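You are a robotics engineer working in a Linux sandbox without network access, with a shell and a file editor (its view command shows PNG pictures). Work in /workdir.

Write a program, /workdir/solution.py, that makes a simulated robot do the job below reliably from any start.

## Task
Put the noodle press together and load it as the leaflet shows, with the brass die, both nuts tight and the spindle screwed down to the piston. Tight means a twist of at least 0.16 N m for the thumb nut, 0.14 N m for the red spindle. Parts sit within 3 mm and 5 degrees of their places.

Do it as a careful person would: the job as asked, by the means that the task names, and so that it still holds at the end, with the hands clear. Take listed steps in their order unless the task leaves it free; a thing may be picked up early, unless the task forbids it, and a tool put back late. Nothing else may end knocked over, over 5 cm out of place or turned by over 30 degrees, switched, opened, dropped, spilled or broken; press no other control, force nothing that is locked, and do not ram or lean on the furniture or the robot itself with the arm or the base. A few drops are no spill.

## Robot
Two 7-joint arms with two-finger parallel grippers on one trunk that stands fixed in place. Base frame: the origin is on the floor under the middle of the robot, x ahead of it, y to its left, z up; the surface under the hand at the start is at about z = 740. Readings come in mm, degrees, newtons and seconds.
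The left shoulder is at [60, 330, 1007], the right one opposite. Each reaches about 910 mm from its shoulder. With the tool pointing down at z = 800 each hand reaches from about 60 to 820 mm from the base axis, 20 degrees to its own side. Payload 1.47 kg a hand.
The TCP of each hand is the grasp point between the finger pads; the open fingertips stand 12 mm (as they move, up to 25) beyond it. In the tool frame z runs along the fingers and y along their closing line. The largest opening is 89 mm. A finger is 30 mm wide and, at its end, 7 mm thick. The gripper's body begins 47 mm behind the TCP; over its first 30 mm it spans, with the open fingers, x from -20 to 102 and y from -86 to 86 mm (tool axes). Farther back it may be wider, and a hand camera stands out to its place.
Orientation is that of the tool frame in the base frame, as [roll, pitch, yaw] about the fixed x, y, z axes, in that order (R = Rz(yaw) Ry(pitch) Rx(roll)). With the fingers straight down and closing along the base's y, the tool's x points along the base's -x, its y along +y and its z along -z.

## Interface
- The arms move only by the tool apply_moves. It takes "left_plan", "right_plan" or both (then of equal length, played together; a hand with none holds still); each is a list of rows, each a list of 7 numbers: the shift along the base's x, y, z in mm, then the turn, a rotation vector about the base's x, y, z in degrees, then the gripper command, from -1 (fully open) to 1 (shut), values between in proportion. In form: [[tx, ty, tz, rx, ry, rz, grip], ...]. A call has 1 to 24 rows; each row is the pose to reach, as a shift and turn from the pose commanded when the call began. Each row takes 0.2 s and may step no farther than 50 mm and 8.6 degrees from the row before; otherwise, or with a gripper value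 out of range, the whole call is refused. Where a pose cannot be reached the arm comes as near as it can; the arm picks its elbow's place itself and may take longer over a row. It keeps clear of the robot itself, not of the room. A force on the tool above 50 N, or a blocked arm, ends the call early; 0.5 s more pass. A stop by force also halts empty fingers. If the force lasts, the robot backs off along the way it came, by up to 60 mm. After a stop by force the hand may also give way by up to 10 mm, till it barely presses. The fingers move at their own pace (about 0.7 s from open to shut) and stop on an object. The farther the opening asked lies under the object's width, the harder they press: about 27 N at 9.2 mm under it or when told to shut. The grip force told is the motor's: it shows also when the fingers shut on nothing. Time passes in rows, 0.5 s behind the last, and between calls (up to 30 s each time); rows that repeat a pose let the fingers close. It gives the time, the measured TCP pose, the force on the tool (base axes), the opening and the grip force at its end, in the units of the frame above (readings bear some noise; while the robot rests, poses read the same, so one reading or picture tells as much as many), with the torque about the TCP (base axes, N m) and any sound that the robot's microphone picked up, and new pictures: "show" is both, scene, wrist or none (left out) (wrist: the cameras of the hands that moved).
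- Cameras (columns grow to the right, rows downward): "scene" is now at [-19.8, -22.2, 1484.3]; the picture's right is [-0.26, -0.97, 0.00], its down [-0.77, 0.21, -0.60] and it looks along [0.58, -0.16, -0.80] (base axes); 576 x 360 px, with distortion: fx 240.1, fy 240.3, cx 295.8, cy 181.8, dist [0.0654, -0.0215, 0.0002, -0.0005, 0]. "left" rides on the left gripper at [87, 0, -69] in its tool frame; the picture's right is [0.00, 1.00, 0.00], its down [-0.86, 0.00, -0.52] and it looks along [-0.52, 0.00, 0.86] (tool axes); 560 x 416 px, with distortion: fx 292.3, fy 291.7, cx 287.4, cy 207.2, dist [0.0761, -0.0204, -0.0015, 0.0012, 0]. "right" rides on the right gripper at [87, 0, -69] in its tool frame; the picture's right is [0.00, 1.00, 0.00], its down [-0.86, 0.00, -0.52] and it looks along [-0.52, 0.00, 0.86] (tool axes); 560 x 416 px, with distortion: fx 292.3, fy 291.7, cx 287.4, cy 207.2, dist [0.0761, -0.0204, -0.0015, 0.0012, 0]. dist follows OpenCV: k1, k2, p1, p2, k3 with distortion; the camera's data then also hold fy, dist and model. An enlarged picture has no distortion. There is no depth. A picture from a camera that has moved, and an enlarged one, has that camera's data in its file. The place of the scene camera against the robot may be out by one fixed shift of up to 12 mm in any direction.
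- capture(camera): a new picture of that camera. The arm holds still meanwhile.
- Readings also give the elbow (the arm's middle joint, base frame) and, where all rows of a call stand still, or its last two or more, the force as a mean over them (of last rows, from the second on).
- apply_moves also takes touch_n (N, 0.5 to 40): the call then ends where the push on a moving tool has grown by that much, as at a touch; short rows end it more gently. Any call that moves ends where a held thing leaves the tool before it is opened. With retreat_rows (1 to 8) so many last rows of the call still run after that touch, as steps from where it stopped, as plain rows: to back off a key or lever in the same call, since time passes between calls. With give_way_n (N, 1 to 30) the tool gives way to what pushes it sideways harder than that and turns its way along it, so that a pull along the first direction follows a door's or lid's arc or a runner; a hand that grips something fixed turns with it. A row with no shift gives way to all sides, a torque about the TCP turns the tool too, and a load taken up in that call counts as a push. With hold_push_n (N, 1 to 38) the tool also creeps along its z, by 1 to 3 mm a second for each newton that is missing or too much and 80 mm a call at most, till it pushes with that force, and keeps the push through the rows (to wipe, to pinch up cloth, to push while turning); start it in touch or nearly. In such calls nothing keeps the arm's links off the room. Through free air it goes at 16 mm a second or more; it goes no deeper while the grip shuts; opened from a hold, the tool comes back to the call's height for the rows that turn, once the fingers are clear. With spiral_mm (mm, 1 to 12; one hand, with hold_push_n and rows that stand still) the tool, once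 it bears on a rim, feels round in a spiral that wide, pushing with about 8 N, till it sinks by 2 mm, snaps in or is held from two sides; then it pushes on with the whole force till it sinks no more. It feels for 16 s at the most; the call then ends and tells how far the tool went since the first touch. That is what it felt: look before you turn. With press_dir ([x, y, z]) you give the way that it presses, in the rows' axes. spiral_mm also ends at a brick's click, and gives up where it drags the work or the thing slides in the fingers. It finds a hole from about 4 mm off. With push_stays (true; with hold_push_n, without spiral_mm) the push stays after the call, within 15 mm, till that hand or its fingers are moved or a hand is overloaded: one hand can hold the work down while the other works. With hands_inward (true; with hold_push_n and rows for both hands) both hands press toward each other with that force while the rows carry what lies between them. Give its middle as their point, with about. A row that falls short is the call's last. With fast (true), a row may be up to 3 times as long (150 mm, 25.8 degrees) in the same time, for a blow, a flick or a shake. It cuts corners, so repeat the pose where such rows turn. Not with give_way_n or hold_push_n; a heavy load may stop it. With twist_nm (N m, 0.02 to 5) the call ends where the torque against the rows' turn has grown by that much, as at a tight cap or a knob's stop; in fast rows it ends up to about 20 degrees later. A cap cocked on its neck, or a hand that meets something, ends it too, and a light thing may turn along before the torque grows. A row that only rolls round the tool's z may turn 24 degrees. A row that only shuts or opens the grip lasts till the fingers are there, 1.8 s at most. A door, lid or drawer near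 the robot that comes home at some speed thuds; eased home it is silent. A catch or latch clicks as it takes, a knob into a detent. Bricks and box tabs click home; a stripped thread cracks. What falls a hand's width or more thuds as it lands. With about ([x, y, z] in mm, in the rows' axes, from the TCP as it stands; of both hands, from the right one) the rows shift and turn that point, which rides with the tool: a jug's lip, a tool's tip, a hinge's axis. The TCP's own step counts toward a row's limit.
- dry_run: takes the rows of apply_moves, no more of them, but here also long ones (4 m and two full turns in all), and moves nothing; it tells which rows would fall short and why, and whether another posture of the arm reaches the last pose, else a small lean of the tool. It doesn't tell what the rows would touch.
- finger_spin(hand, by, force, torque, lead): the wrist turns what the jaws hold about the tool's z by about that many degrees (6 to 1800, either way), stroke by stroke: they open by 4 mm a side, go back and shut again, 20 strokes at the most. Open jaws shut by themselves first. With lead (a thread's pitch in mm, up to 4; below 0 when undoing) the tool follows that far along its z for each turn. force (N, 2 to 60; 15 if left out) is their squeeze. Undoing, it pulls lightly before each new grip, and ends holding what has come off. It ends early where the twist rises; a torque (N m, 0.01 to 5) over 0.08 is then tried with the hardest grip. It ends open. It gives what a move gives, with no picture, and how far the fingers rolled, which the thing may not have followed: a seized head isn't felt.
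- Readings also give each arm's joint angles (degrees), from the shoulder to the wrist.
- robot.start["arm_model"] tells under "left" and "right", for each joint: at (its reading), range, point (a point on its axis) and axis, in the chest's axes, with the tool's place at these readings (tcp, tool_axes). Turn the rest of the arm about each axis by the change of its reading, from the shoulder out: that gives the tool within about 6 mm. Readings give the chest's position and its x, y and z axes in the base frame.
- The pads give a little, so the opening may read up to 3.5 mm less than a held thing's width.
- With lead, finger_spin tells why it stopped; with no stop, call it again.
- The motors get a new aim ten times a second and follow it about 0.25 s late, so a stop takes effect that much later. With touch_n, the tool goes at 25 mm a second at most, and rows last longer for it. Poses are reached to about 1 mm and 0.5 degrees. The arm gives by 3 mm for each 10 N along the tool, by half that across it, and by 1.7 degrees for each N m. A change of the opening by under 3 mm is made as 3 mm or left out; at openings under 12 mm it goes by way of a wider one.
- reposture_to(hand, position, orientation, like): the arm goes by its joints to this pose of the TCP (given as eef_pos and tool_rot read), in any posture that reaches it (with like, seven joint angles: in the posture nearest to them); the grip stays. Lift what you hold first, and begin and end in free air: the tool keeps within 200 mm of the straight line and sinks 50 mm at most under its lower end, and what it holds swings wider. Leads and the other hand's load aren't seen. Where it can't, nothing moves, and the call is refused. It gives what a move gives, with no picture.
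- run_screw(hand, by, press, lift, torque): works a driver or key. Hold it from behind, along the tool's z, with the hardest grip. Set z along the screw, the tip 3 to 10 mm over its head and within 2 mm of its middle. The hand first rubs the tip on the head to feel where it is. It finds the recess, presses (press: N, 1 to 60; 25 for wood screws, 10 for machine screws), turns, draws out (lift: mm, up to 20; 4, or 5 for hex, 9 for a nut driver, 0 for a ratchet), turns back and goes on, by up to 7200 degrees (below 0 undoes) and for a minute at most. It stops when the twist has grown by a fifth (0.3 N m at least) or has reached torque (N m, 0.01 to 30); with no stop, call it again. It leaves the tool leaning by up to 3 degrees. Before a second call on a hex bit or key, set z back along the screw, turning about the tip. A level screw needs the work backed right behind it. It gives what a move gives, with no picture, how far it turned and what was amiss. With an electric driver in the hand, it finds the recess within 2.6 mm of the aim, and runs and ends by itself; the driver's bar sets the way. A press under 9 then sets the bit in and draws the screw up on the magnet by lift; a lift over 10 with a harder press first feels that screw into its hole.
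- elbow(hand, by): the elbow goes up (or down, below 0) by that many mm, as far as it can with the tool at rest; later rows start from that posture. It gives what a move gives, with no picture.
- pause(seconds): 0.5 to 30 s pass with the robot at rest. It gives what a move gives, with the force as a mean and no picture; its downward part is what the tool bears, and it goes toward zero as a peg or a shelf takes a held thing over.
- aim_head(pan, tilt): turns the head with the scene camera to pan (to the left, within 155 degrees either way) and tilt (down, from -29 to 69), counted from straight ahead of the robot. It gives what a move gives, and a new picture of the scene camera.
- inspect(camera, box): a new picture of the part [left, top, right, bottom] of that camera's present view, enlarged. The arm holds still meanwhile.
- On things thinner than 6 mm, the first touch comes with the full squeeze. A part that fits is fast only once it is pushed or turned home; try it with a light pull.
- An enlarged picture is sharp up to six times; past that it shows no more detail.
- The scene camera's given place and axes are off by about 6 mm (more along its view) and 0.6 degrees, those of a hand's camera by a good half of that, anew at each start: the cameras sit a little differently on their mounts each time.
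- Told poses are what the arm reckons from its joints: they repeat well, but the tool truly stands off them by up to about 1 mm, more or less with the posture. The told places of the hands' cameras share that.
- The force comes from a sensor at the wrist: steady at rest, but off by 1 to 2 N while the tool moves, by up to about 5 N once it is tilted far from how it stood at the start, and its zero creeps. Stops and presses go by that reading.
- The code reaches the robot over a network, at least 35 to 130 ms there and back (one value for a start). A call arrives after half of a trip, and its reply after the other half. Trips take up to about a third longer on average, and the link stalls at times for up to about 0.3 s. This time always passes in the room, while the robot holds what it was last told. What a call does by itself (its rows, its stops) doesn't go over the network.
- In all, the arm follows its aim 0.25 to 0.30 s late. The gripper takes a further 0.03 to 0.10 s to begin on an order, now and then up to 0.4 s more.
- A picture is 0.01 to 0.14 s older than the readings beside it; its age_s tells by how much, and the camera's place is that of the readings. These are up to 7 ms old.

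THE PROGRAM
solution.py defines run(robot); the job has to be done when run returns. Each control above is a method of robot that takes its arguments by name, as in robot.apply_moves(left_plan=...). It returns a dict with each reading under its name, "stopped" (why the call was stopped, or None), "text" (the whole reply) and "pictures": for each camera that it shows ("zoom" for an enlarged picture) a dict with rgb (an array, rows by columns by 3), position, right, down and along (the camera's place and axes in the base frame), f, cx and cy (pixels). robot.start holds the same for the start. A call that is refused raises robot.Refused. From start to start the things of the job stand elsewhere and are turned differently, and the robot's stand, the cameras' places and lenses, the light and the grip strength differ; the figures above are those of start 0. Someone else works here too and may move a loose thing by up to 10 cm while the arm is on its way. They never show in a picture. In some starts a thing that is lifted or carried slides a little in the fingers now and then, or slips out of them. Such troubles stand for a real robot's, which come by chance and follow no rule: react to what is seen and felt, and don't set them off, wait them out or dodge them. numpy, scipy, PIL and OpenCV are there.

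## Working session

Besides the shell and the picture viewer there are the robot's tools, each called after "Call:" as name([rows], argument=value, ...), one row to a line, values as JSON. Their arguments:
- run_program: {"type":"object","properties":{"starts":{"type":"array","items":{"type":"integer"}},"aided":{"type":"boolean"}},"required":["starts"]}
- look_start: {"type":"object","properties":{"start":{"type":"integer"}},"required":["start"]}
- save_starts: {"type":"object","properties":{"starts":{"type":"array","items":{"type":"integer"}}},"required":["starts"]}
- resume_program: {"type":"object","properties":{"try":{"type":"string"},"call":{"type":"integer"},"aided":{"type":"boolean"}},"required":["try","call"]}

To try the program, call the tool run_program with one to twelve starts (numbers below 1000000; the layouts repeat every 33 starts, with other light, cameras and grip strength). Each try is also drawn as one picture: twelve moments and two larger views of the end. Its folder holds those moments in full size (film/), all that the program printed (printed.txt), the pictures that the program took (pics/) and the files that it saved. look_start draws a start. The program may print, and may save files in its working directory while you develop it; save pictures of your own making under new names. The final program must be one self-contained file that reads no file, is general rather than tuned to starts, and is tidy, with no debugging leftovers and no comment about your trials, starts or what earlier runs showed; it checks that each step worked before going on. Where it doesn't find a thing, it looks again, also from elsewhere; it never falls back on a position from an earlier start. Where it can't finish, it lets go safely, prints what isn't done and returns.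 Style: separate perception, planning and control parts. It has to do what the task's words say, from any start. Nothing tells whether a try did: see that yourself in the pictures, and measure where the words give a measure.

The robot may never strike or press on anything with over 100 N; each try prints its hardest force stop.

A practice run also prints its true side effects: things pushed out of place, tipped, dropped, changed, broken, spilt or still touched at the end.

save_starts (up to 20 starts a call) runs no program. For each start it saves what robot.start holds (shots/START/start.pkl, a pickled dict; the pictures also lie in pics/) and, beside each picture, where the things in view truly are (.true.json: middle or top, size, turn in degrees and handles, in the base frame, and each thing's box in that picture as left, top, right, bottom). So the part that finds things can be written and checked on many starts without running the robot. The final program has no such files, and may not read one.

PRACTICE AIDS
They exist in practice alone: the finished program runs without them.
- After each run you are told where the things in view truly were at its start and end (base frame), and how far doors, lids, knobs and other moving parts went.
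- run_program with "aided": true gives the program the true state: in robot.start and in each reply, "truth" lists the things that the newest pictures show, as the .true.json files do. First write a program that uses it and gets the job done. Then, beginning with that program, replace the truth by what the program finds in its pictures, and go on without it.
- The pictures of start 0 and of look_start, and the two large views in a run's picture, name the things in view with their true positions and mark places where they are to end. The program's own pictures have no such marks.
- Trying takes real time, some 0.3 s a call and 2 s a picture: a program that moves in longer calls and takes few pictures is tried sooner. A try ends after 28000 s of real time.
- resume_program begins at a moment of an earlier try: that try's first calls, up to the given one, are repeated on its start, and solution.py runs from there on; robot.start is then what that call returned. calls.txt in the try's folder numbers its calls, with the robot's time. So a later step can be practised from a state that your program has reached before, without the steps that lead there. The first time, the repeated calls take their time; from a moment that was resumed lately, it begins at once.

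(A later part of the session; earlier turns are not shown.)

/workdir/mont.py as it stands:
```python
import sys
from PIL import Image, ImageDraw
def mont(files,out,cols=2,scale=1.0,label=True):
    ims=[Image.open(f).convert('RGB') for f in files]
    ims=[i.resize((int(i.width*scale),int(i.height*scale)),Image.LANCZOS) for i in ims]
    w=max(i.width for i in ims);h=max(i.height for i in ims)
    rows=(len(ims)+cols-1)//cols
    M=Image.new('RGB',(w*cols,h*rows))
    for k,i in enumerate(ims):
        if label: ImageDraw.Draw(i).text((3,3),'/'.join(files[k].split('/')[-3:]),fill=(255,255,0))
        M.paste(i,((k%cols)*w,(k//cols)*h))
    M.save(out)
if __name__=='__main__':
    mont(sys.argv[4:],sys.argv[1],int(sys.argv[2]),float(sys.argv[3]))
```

```bash
cd /workdir && cmp solution.py dev/sol_065.py && echo same && wc -l solution.py && python3 -m py_compile solution.py && ls runs | tail -15 && ls runs/065_start144 && ls runs/065_start144/pics | grep png | tr '\n' ' '
```

```text
same
2896 solution.py
064_start217
064_start218
064_start219
065_start135
065_start136
065_start137
065_start138
065_start139
065_start140
065_start141
065_start142
065_start143
065_start144
065_start145
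065_start146
calls.txt
film
film.png
pics
printed.txt
solution.py
000_left.png 000_right.png 000_scene.png 009_scene.png 010_zoom.png 013_zoom.png 015_zoom.png 018_zoom.png 020_zoom.png 024_zoom.png 028_zoom.png 030_zoom.png 033_zoom.png 037_scene.png 038_zoom.png 039_zoom.png 040_zoom.png 041_zoom.png 042_zoom.png 043_zoom.png 044_zoom.png 047_zoom.png 055_zoom.png 059_zoom.png 060_zoom.png 066_zoom.png 069_zoom.png 070_zoom.png 074_zoom.png 082_zoom.png 087_zoom.png 088_zoom.png 099_zoom.png 102_zoom.png 103_zoom.png 105_zoom.png 113_zoom.png 116_zoom.png 117_zoom.png 128_zoom.png 131_zoom.png 132_zoom.png 135_zoom.png 142_zoom.png 146_zoom.png 147_zoom.png 152_zoom.png 155_zoom.png 156_zoom.png 161_zoom.png 174_zoom.png 177_zoom.png 178_zoom.png 184_zoom.png 187_zoom.png 188_zoom.png 191_zoom.png 198_zoom.png 201_zoom.png 202_zoom.png 209_zoom.png 210_zoom.png 212_zoom.png 220_zoom.png 222_zoom.png 223_zoom.png 232_zoom.png 235_zoom.png 236_zoom.png 238_zoom.png 246_zoom.png 249_zoom.png 250_zoom.png 255_zoom.png 273_zoom.png 274_zoom.png 385_zoom.png 386_zoom.png 390_zoom.png 397_zoom.png 401_zoom.png 402_zoom.png 407_zoom.png 411_zoom.png 413_zoom.png 426_zoom.png 427_zoom.png 641_zoom.png 642_zoom.png 646_zoom.png 647_zoom.png 648_zoom.png 655_zoom.png 659_zoom.png 660_zoom.png 666_zoom.png 678_zoom.png 679_zoom.png 784_zoom.png 785_zoom.png 
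```

```bash
cd /workdir && grep -n -i -E "open\(|imwrite|\.save|pickle|truth|debug|start [0-9]|trial|earlier run" solution.py | head -20; grep -n "print(" solution.py | head -20; cat runs/065_start144/printed.txt | head -60
```

```text
2289:                print(f"the {side} camera sees the stand poorly")
2785:        print(f"the {step.shape.name} is tight at {torque:.2f} N m")
2869:                print(f"setback: {trouble}")
2890:        print("the press is put together and loaded")
2892:        print(f"stopped: {trouble}")
2893:        print("not done: " + ", ".join(step.shape.name for step in job.steps_left))
the thumb nut is tight at 0.29 N m
the thumb nut is tight at 0.32 N m
the spindle is tight at 0.32 N m
the press is put together and loaded
```

```bash
cd /workdir/runs/065_start144/pics && python3 /workdir/mont.py /tmp/m.png 5 0.6 146_zoom.png 147_zoom.png 152_zoom.png 155_zoom.png 156_zoom.png 161_zoom.png 174_zoom.png 177_zoom.png 178_zoom.png 184_zoom.png 187_zoom.png 188_zoom.png 191_zoom.png 198_zoom.png 201_zoom.png 202_zoom.png 209_zoom.png 210_zoom.png 212_zoom.png 220_zoom.png
```

```text
(no output)
```

View /workdir/runs/065_start144/film.png

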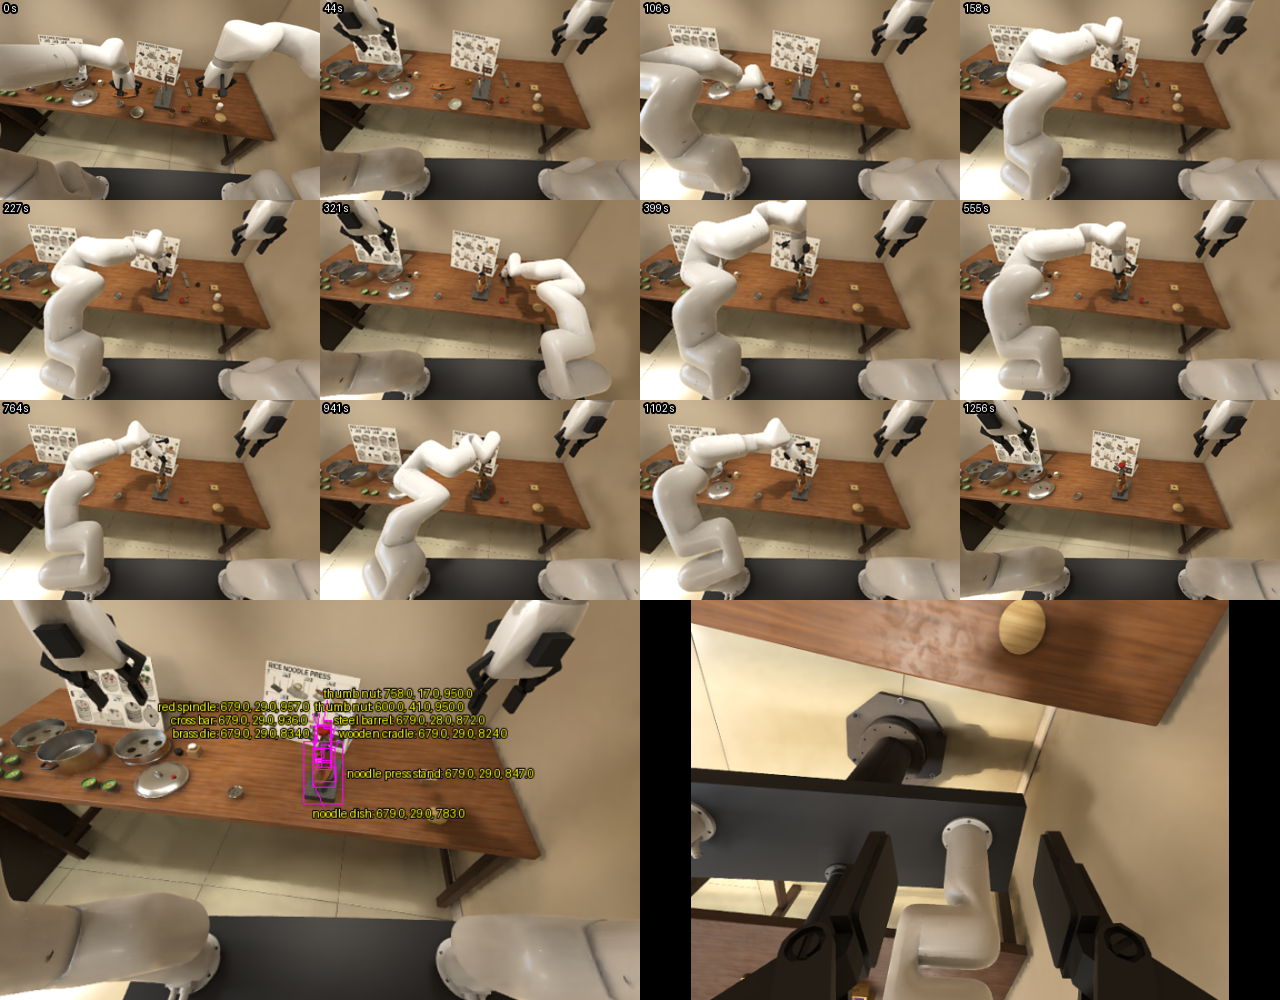

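View /tmp/m.png

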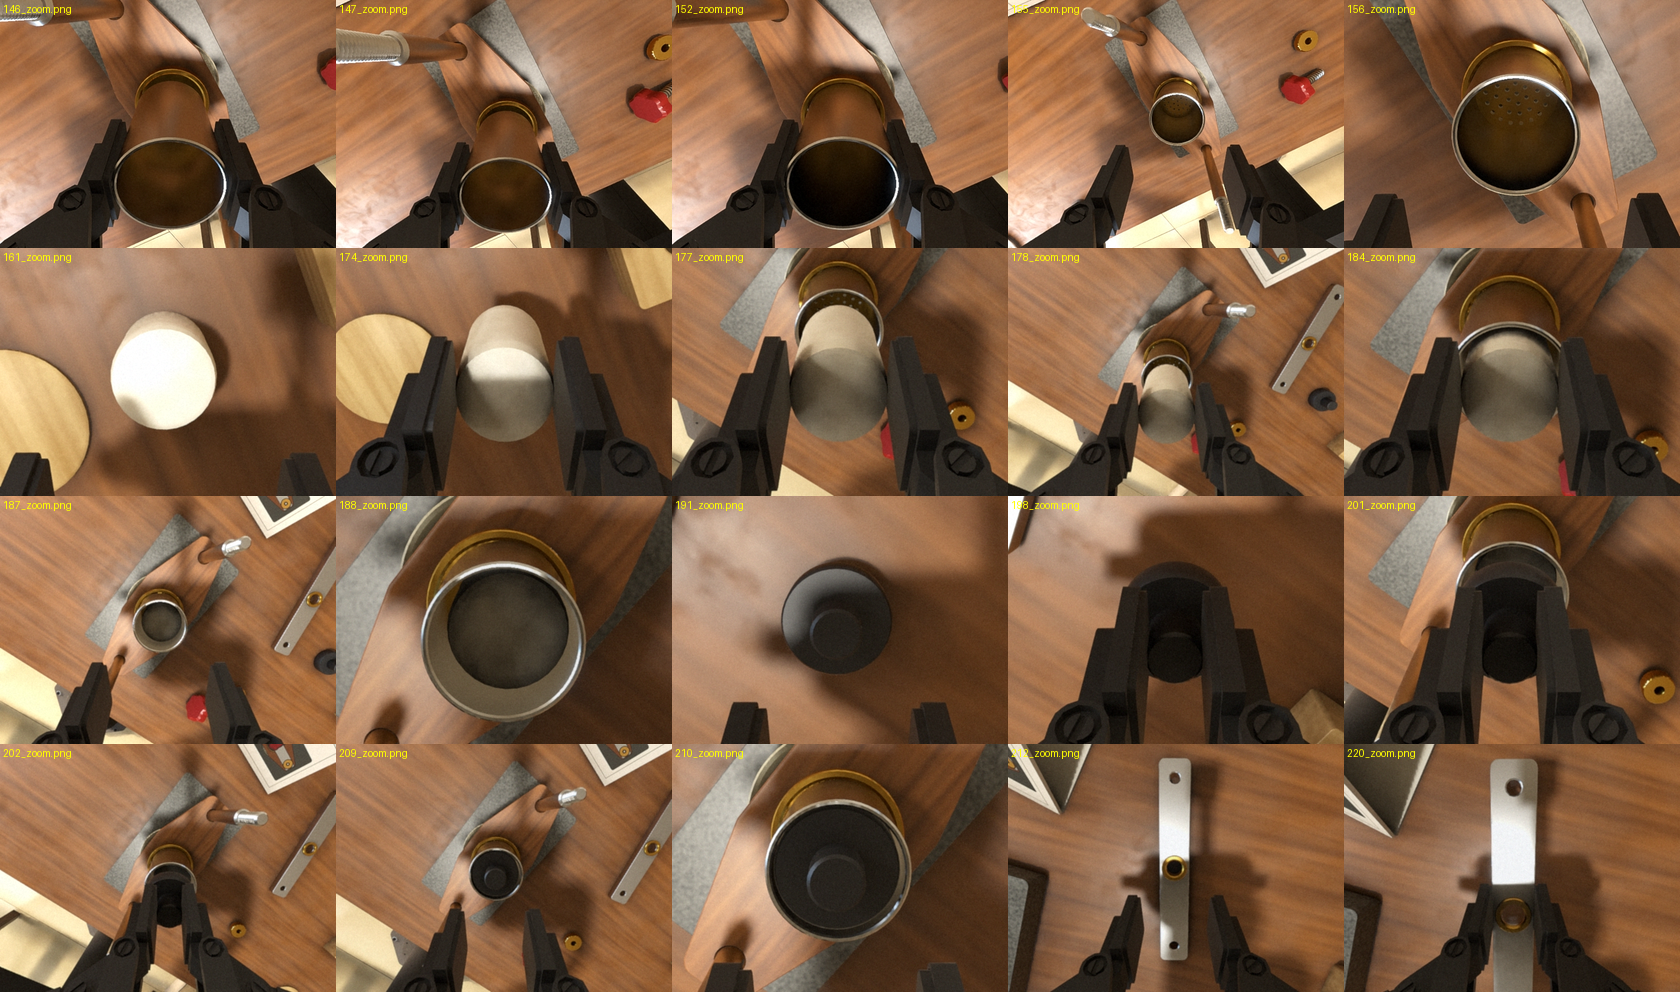

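```bash
cd /workdir/runs && for s in 139 142 145 146; do cd 065_start$s/pics; n=$(ls *.png | wc -l); echo $s $n; fs=$(ls *.png | sed -n '47,76p'); python3 /workdir/mont.py /tmp/m$s.png 8 0.36 $fs; cd ../..; done
```

```text
139 100
142 99
145 134
146 100
```

View /tmp/m139.png

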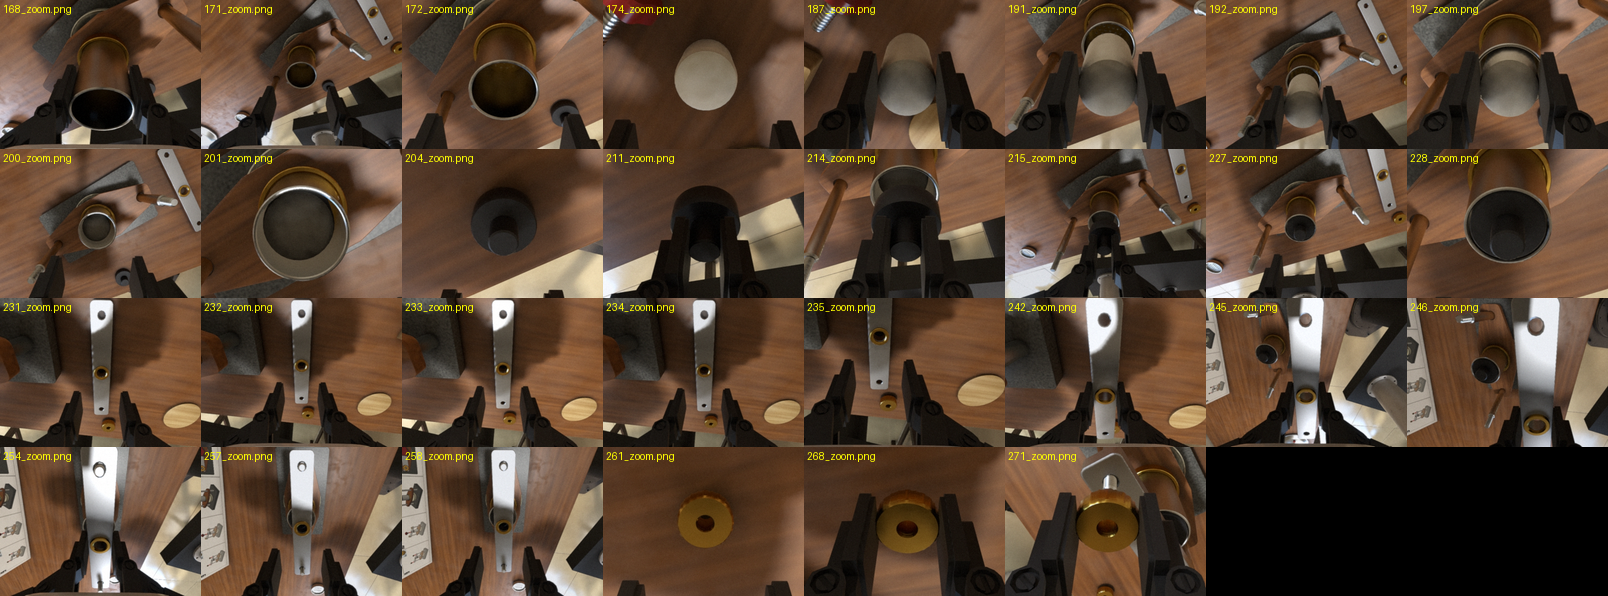

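View /tmp/m142.png

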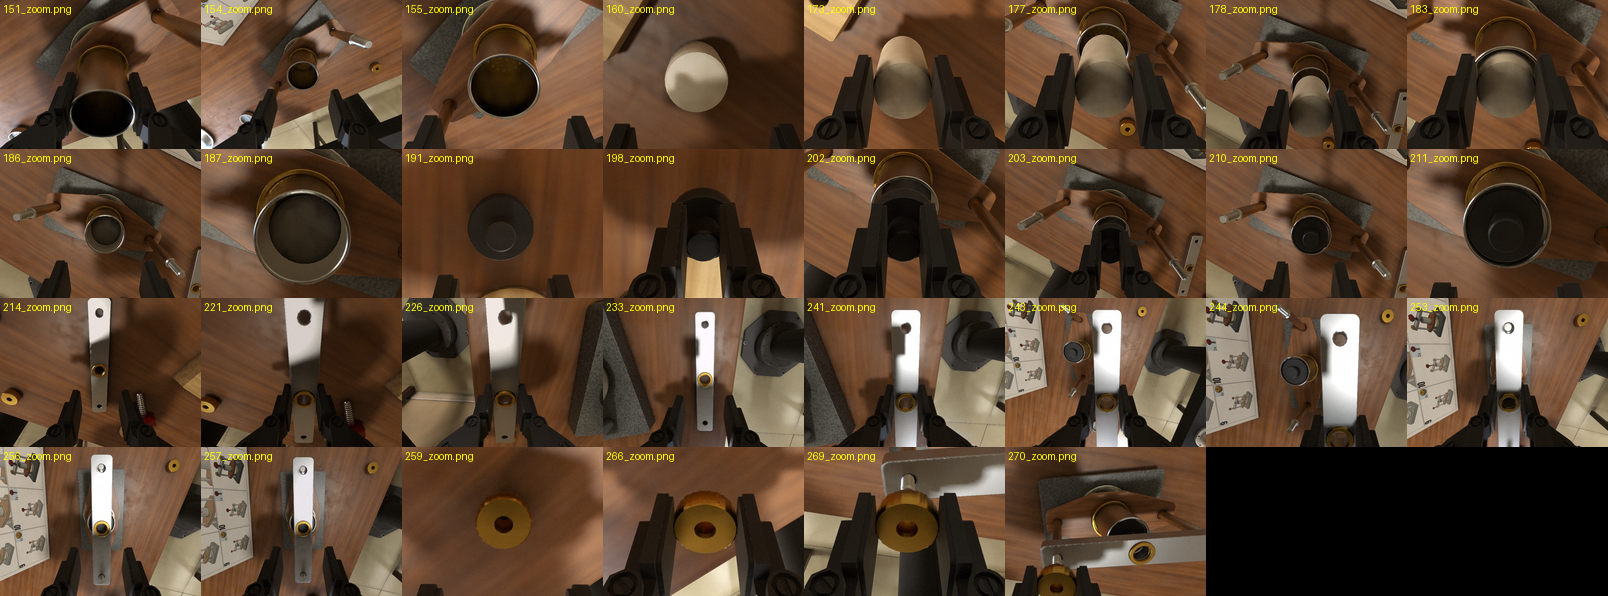

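View /tmp/m145.png

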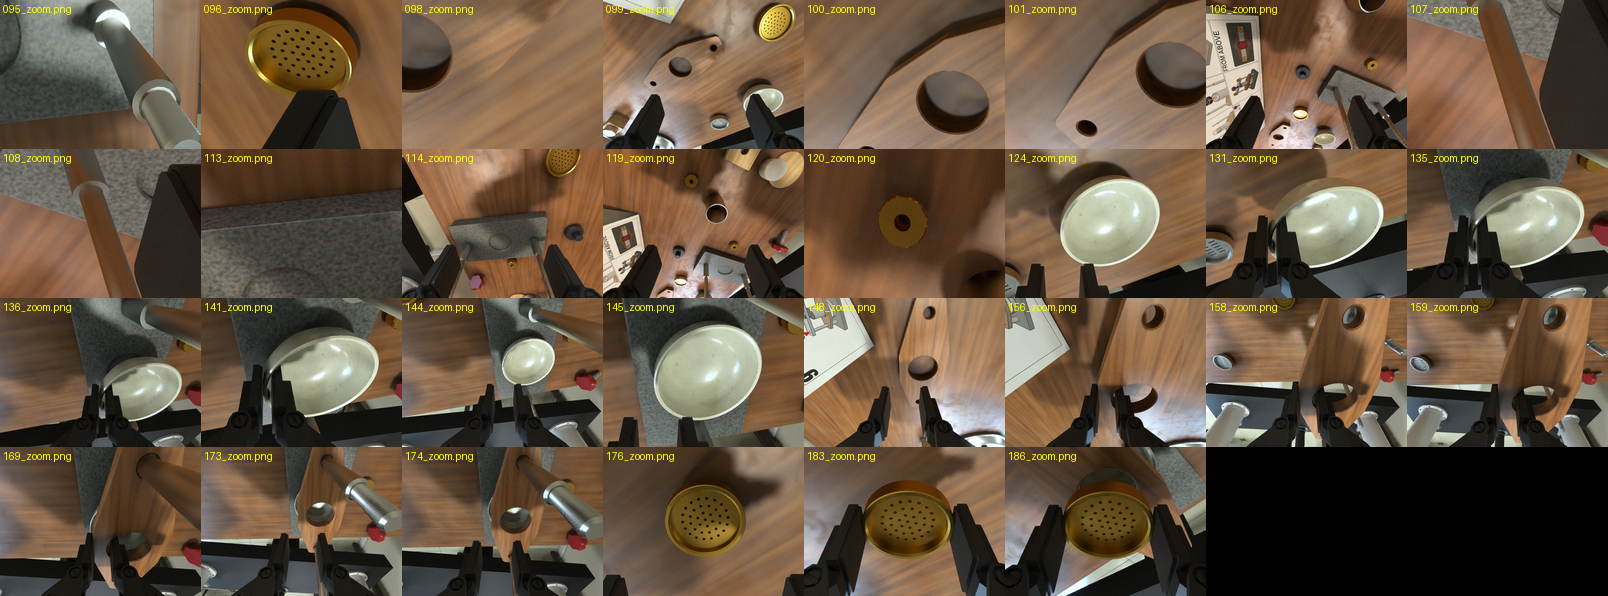

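View /tmp/m146.png

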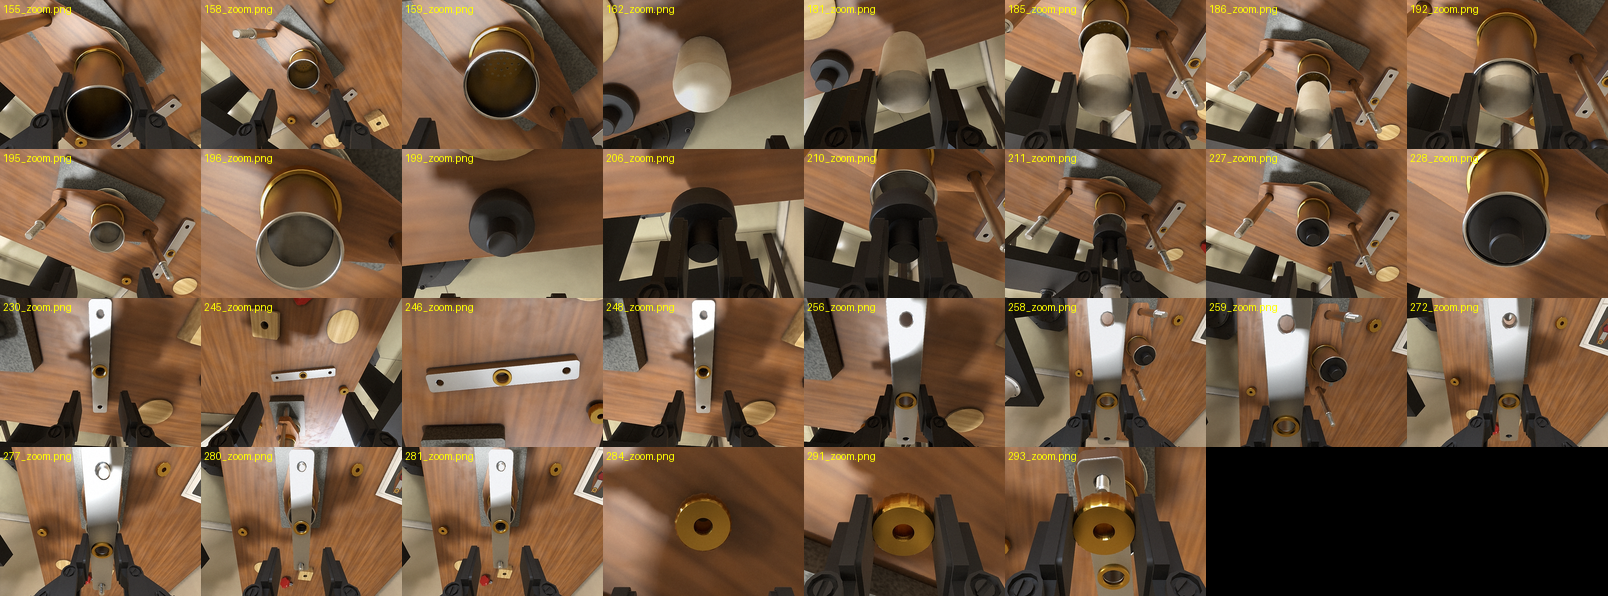

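```bash
cd /workdir/runs/065_start145/pics && fs=$(ls *.png | sed -n '84,107p'); python3 /workdir/mont.py /tmp/m145b.png 8 0.36 $fs; cd /workdir && cmp solution.py runs/065_start145/solution.py && echo "solution.py is the tried version"
```

```text
solution.py is the tried version
```

View /tmp/m145b.png

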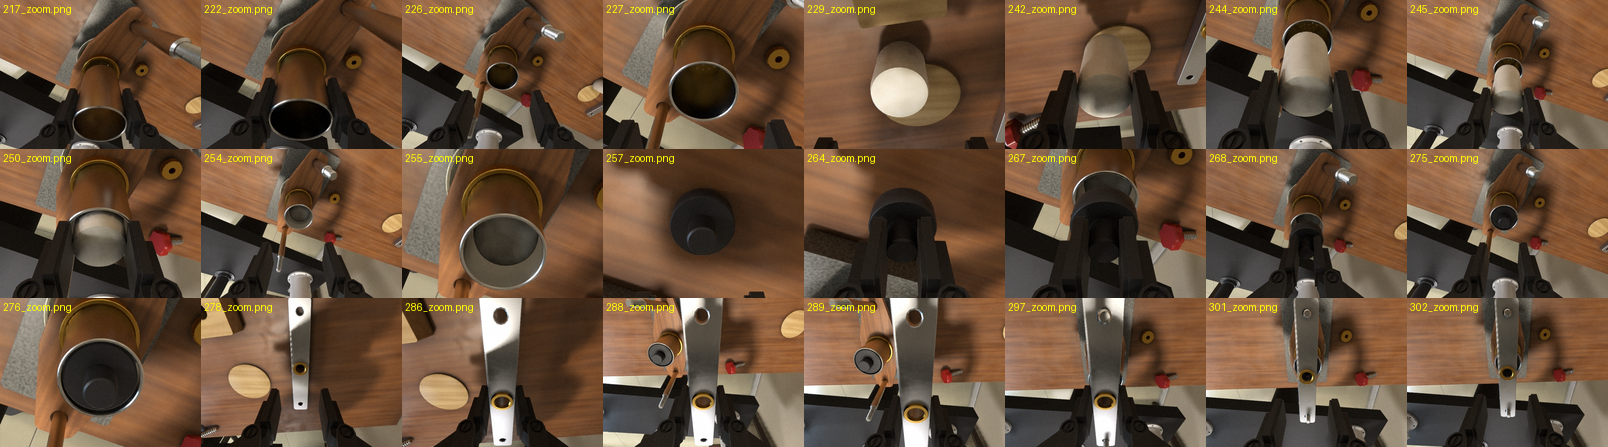

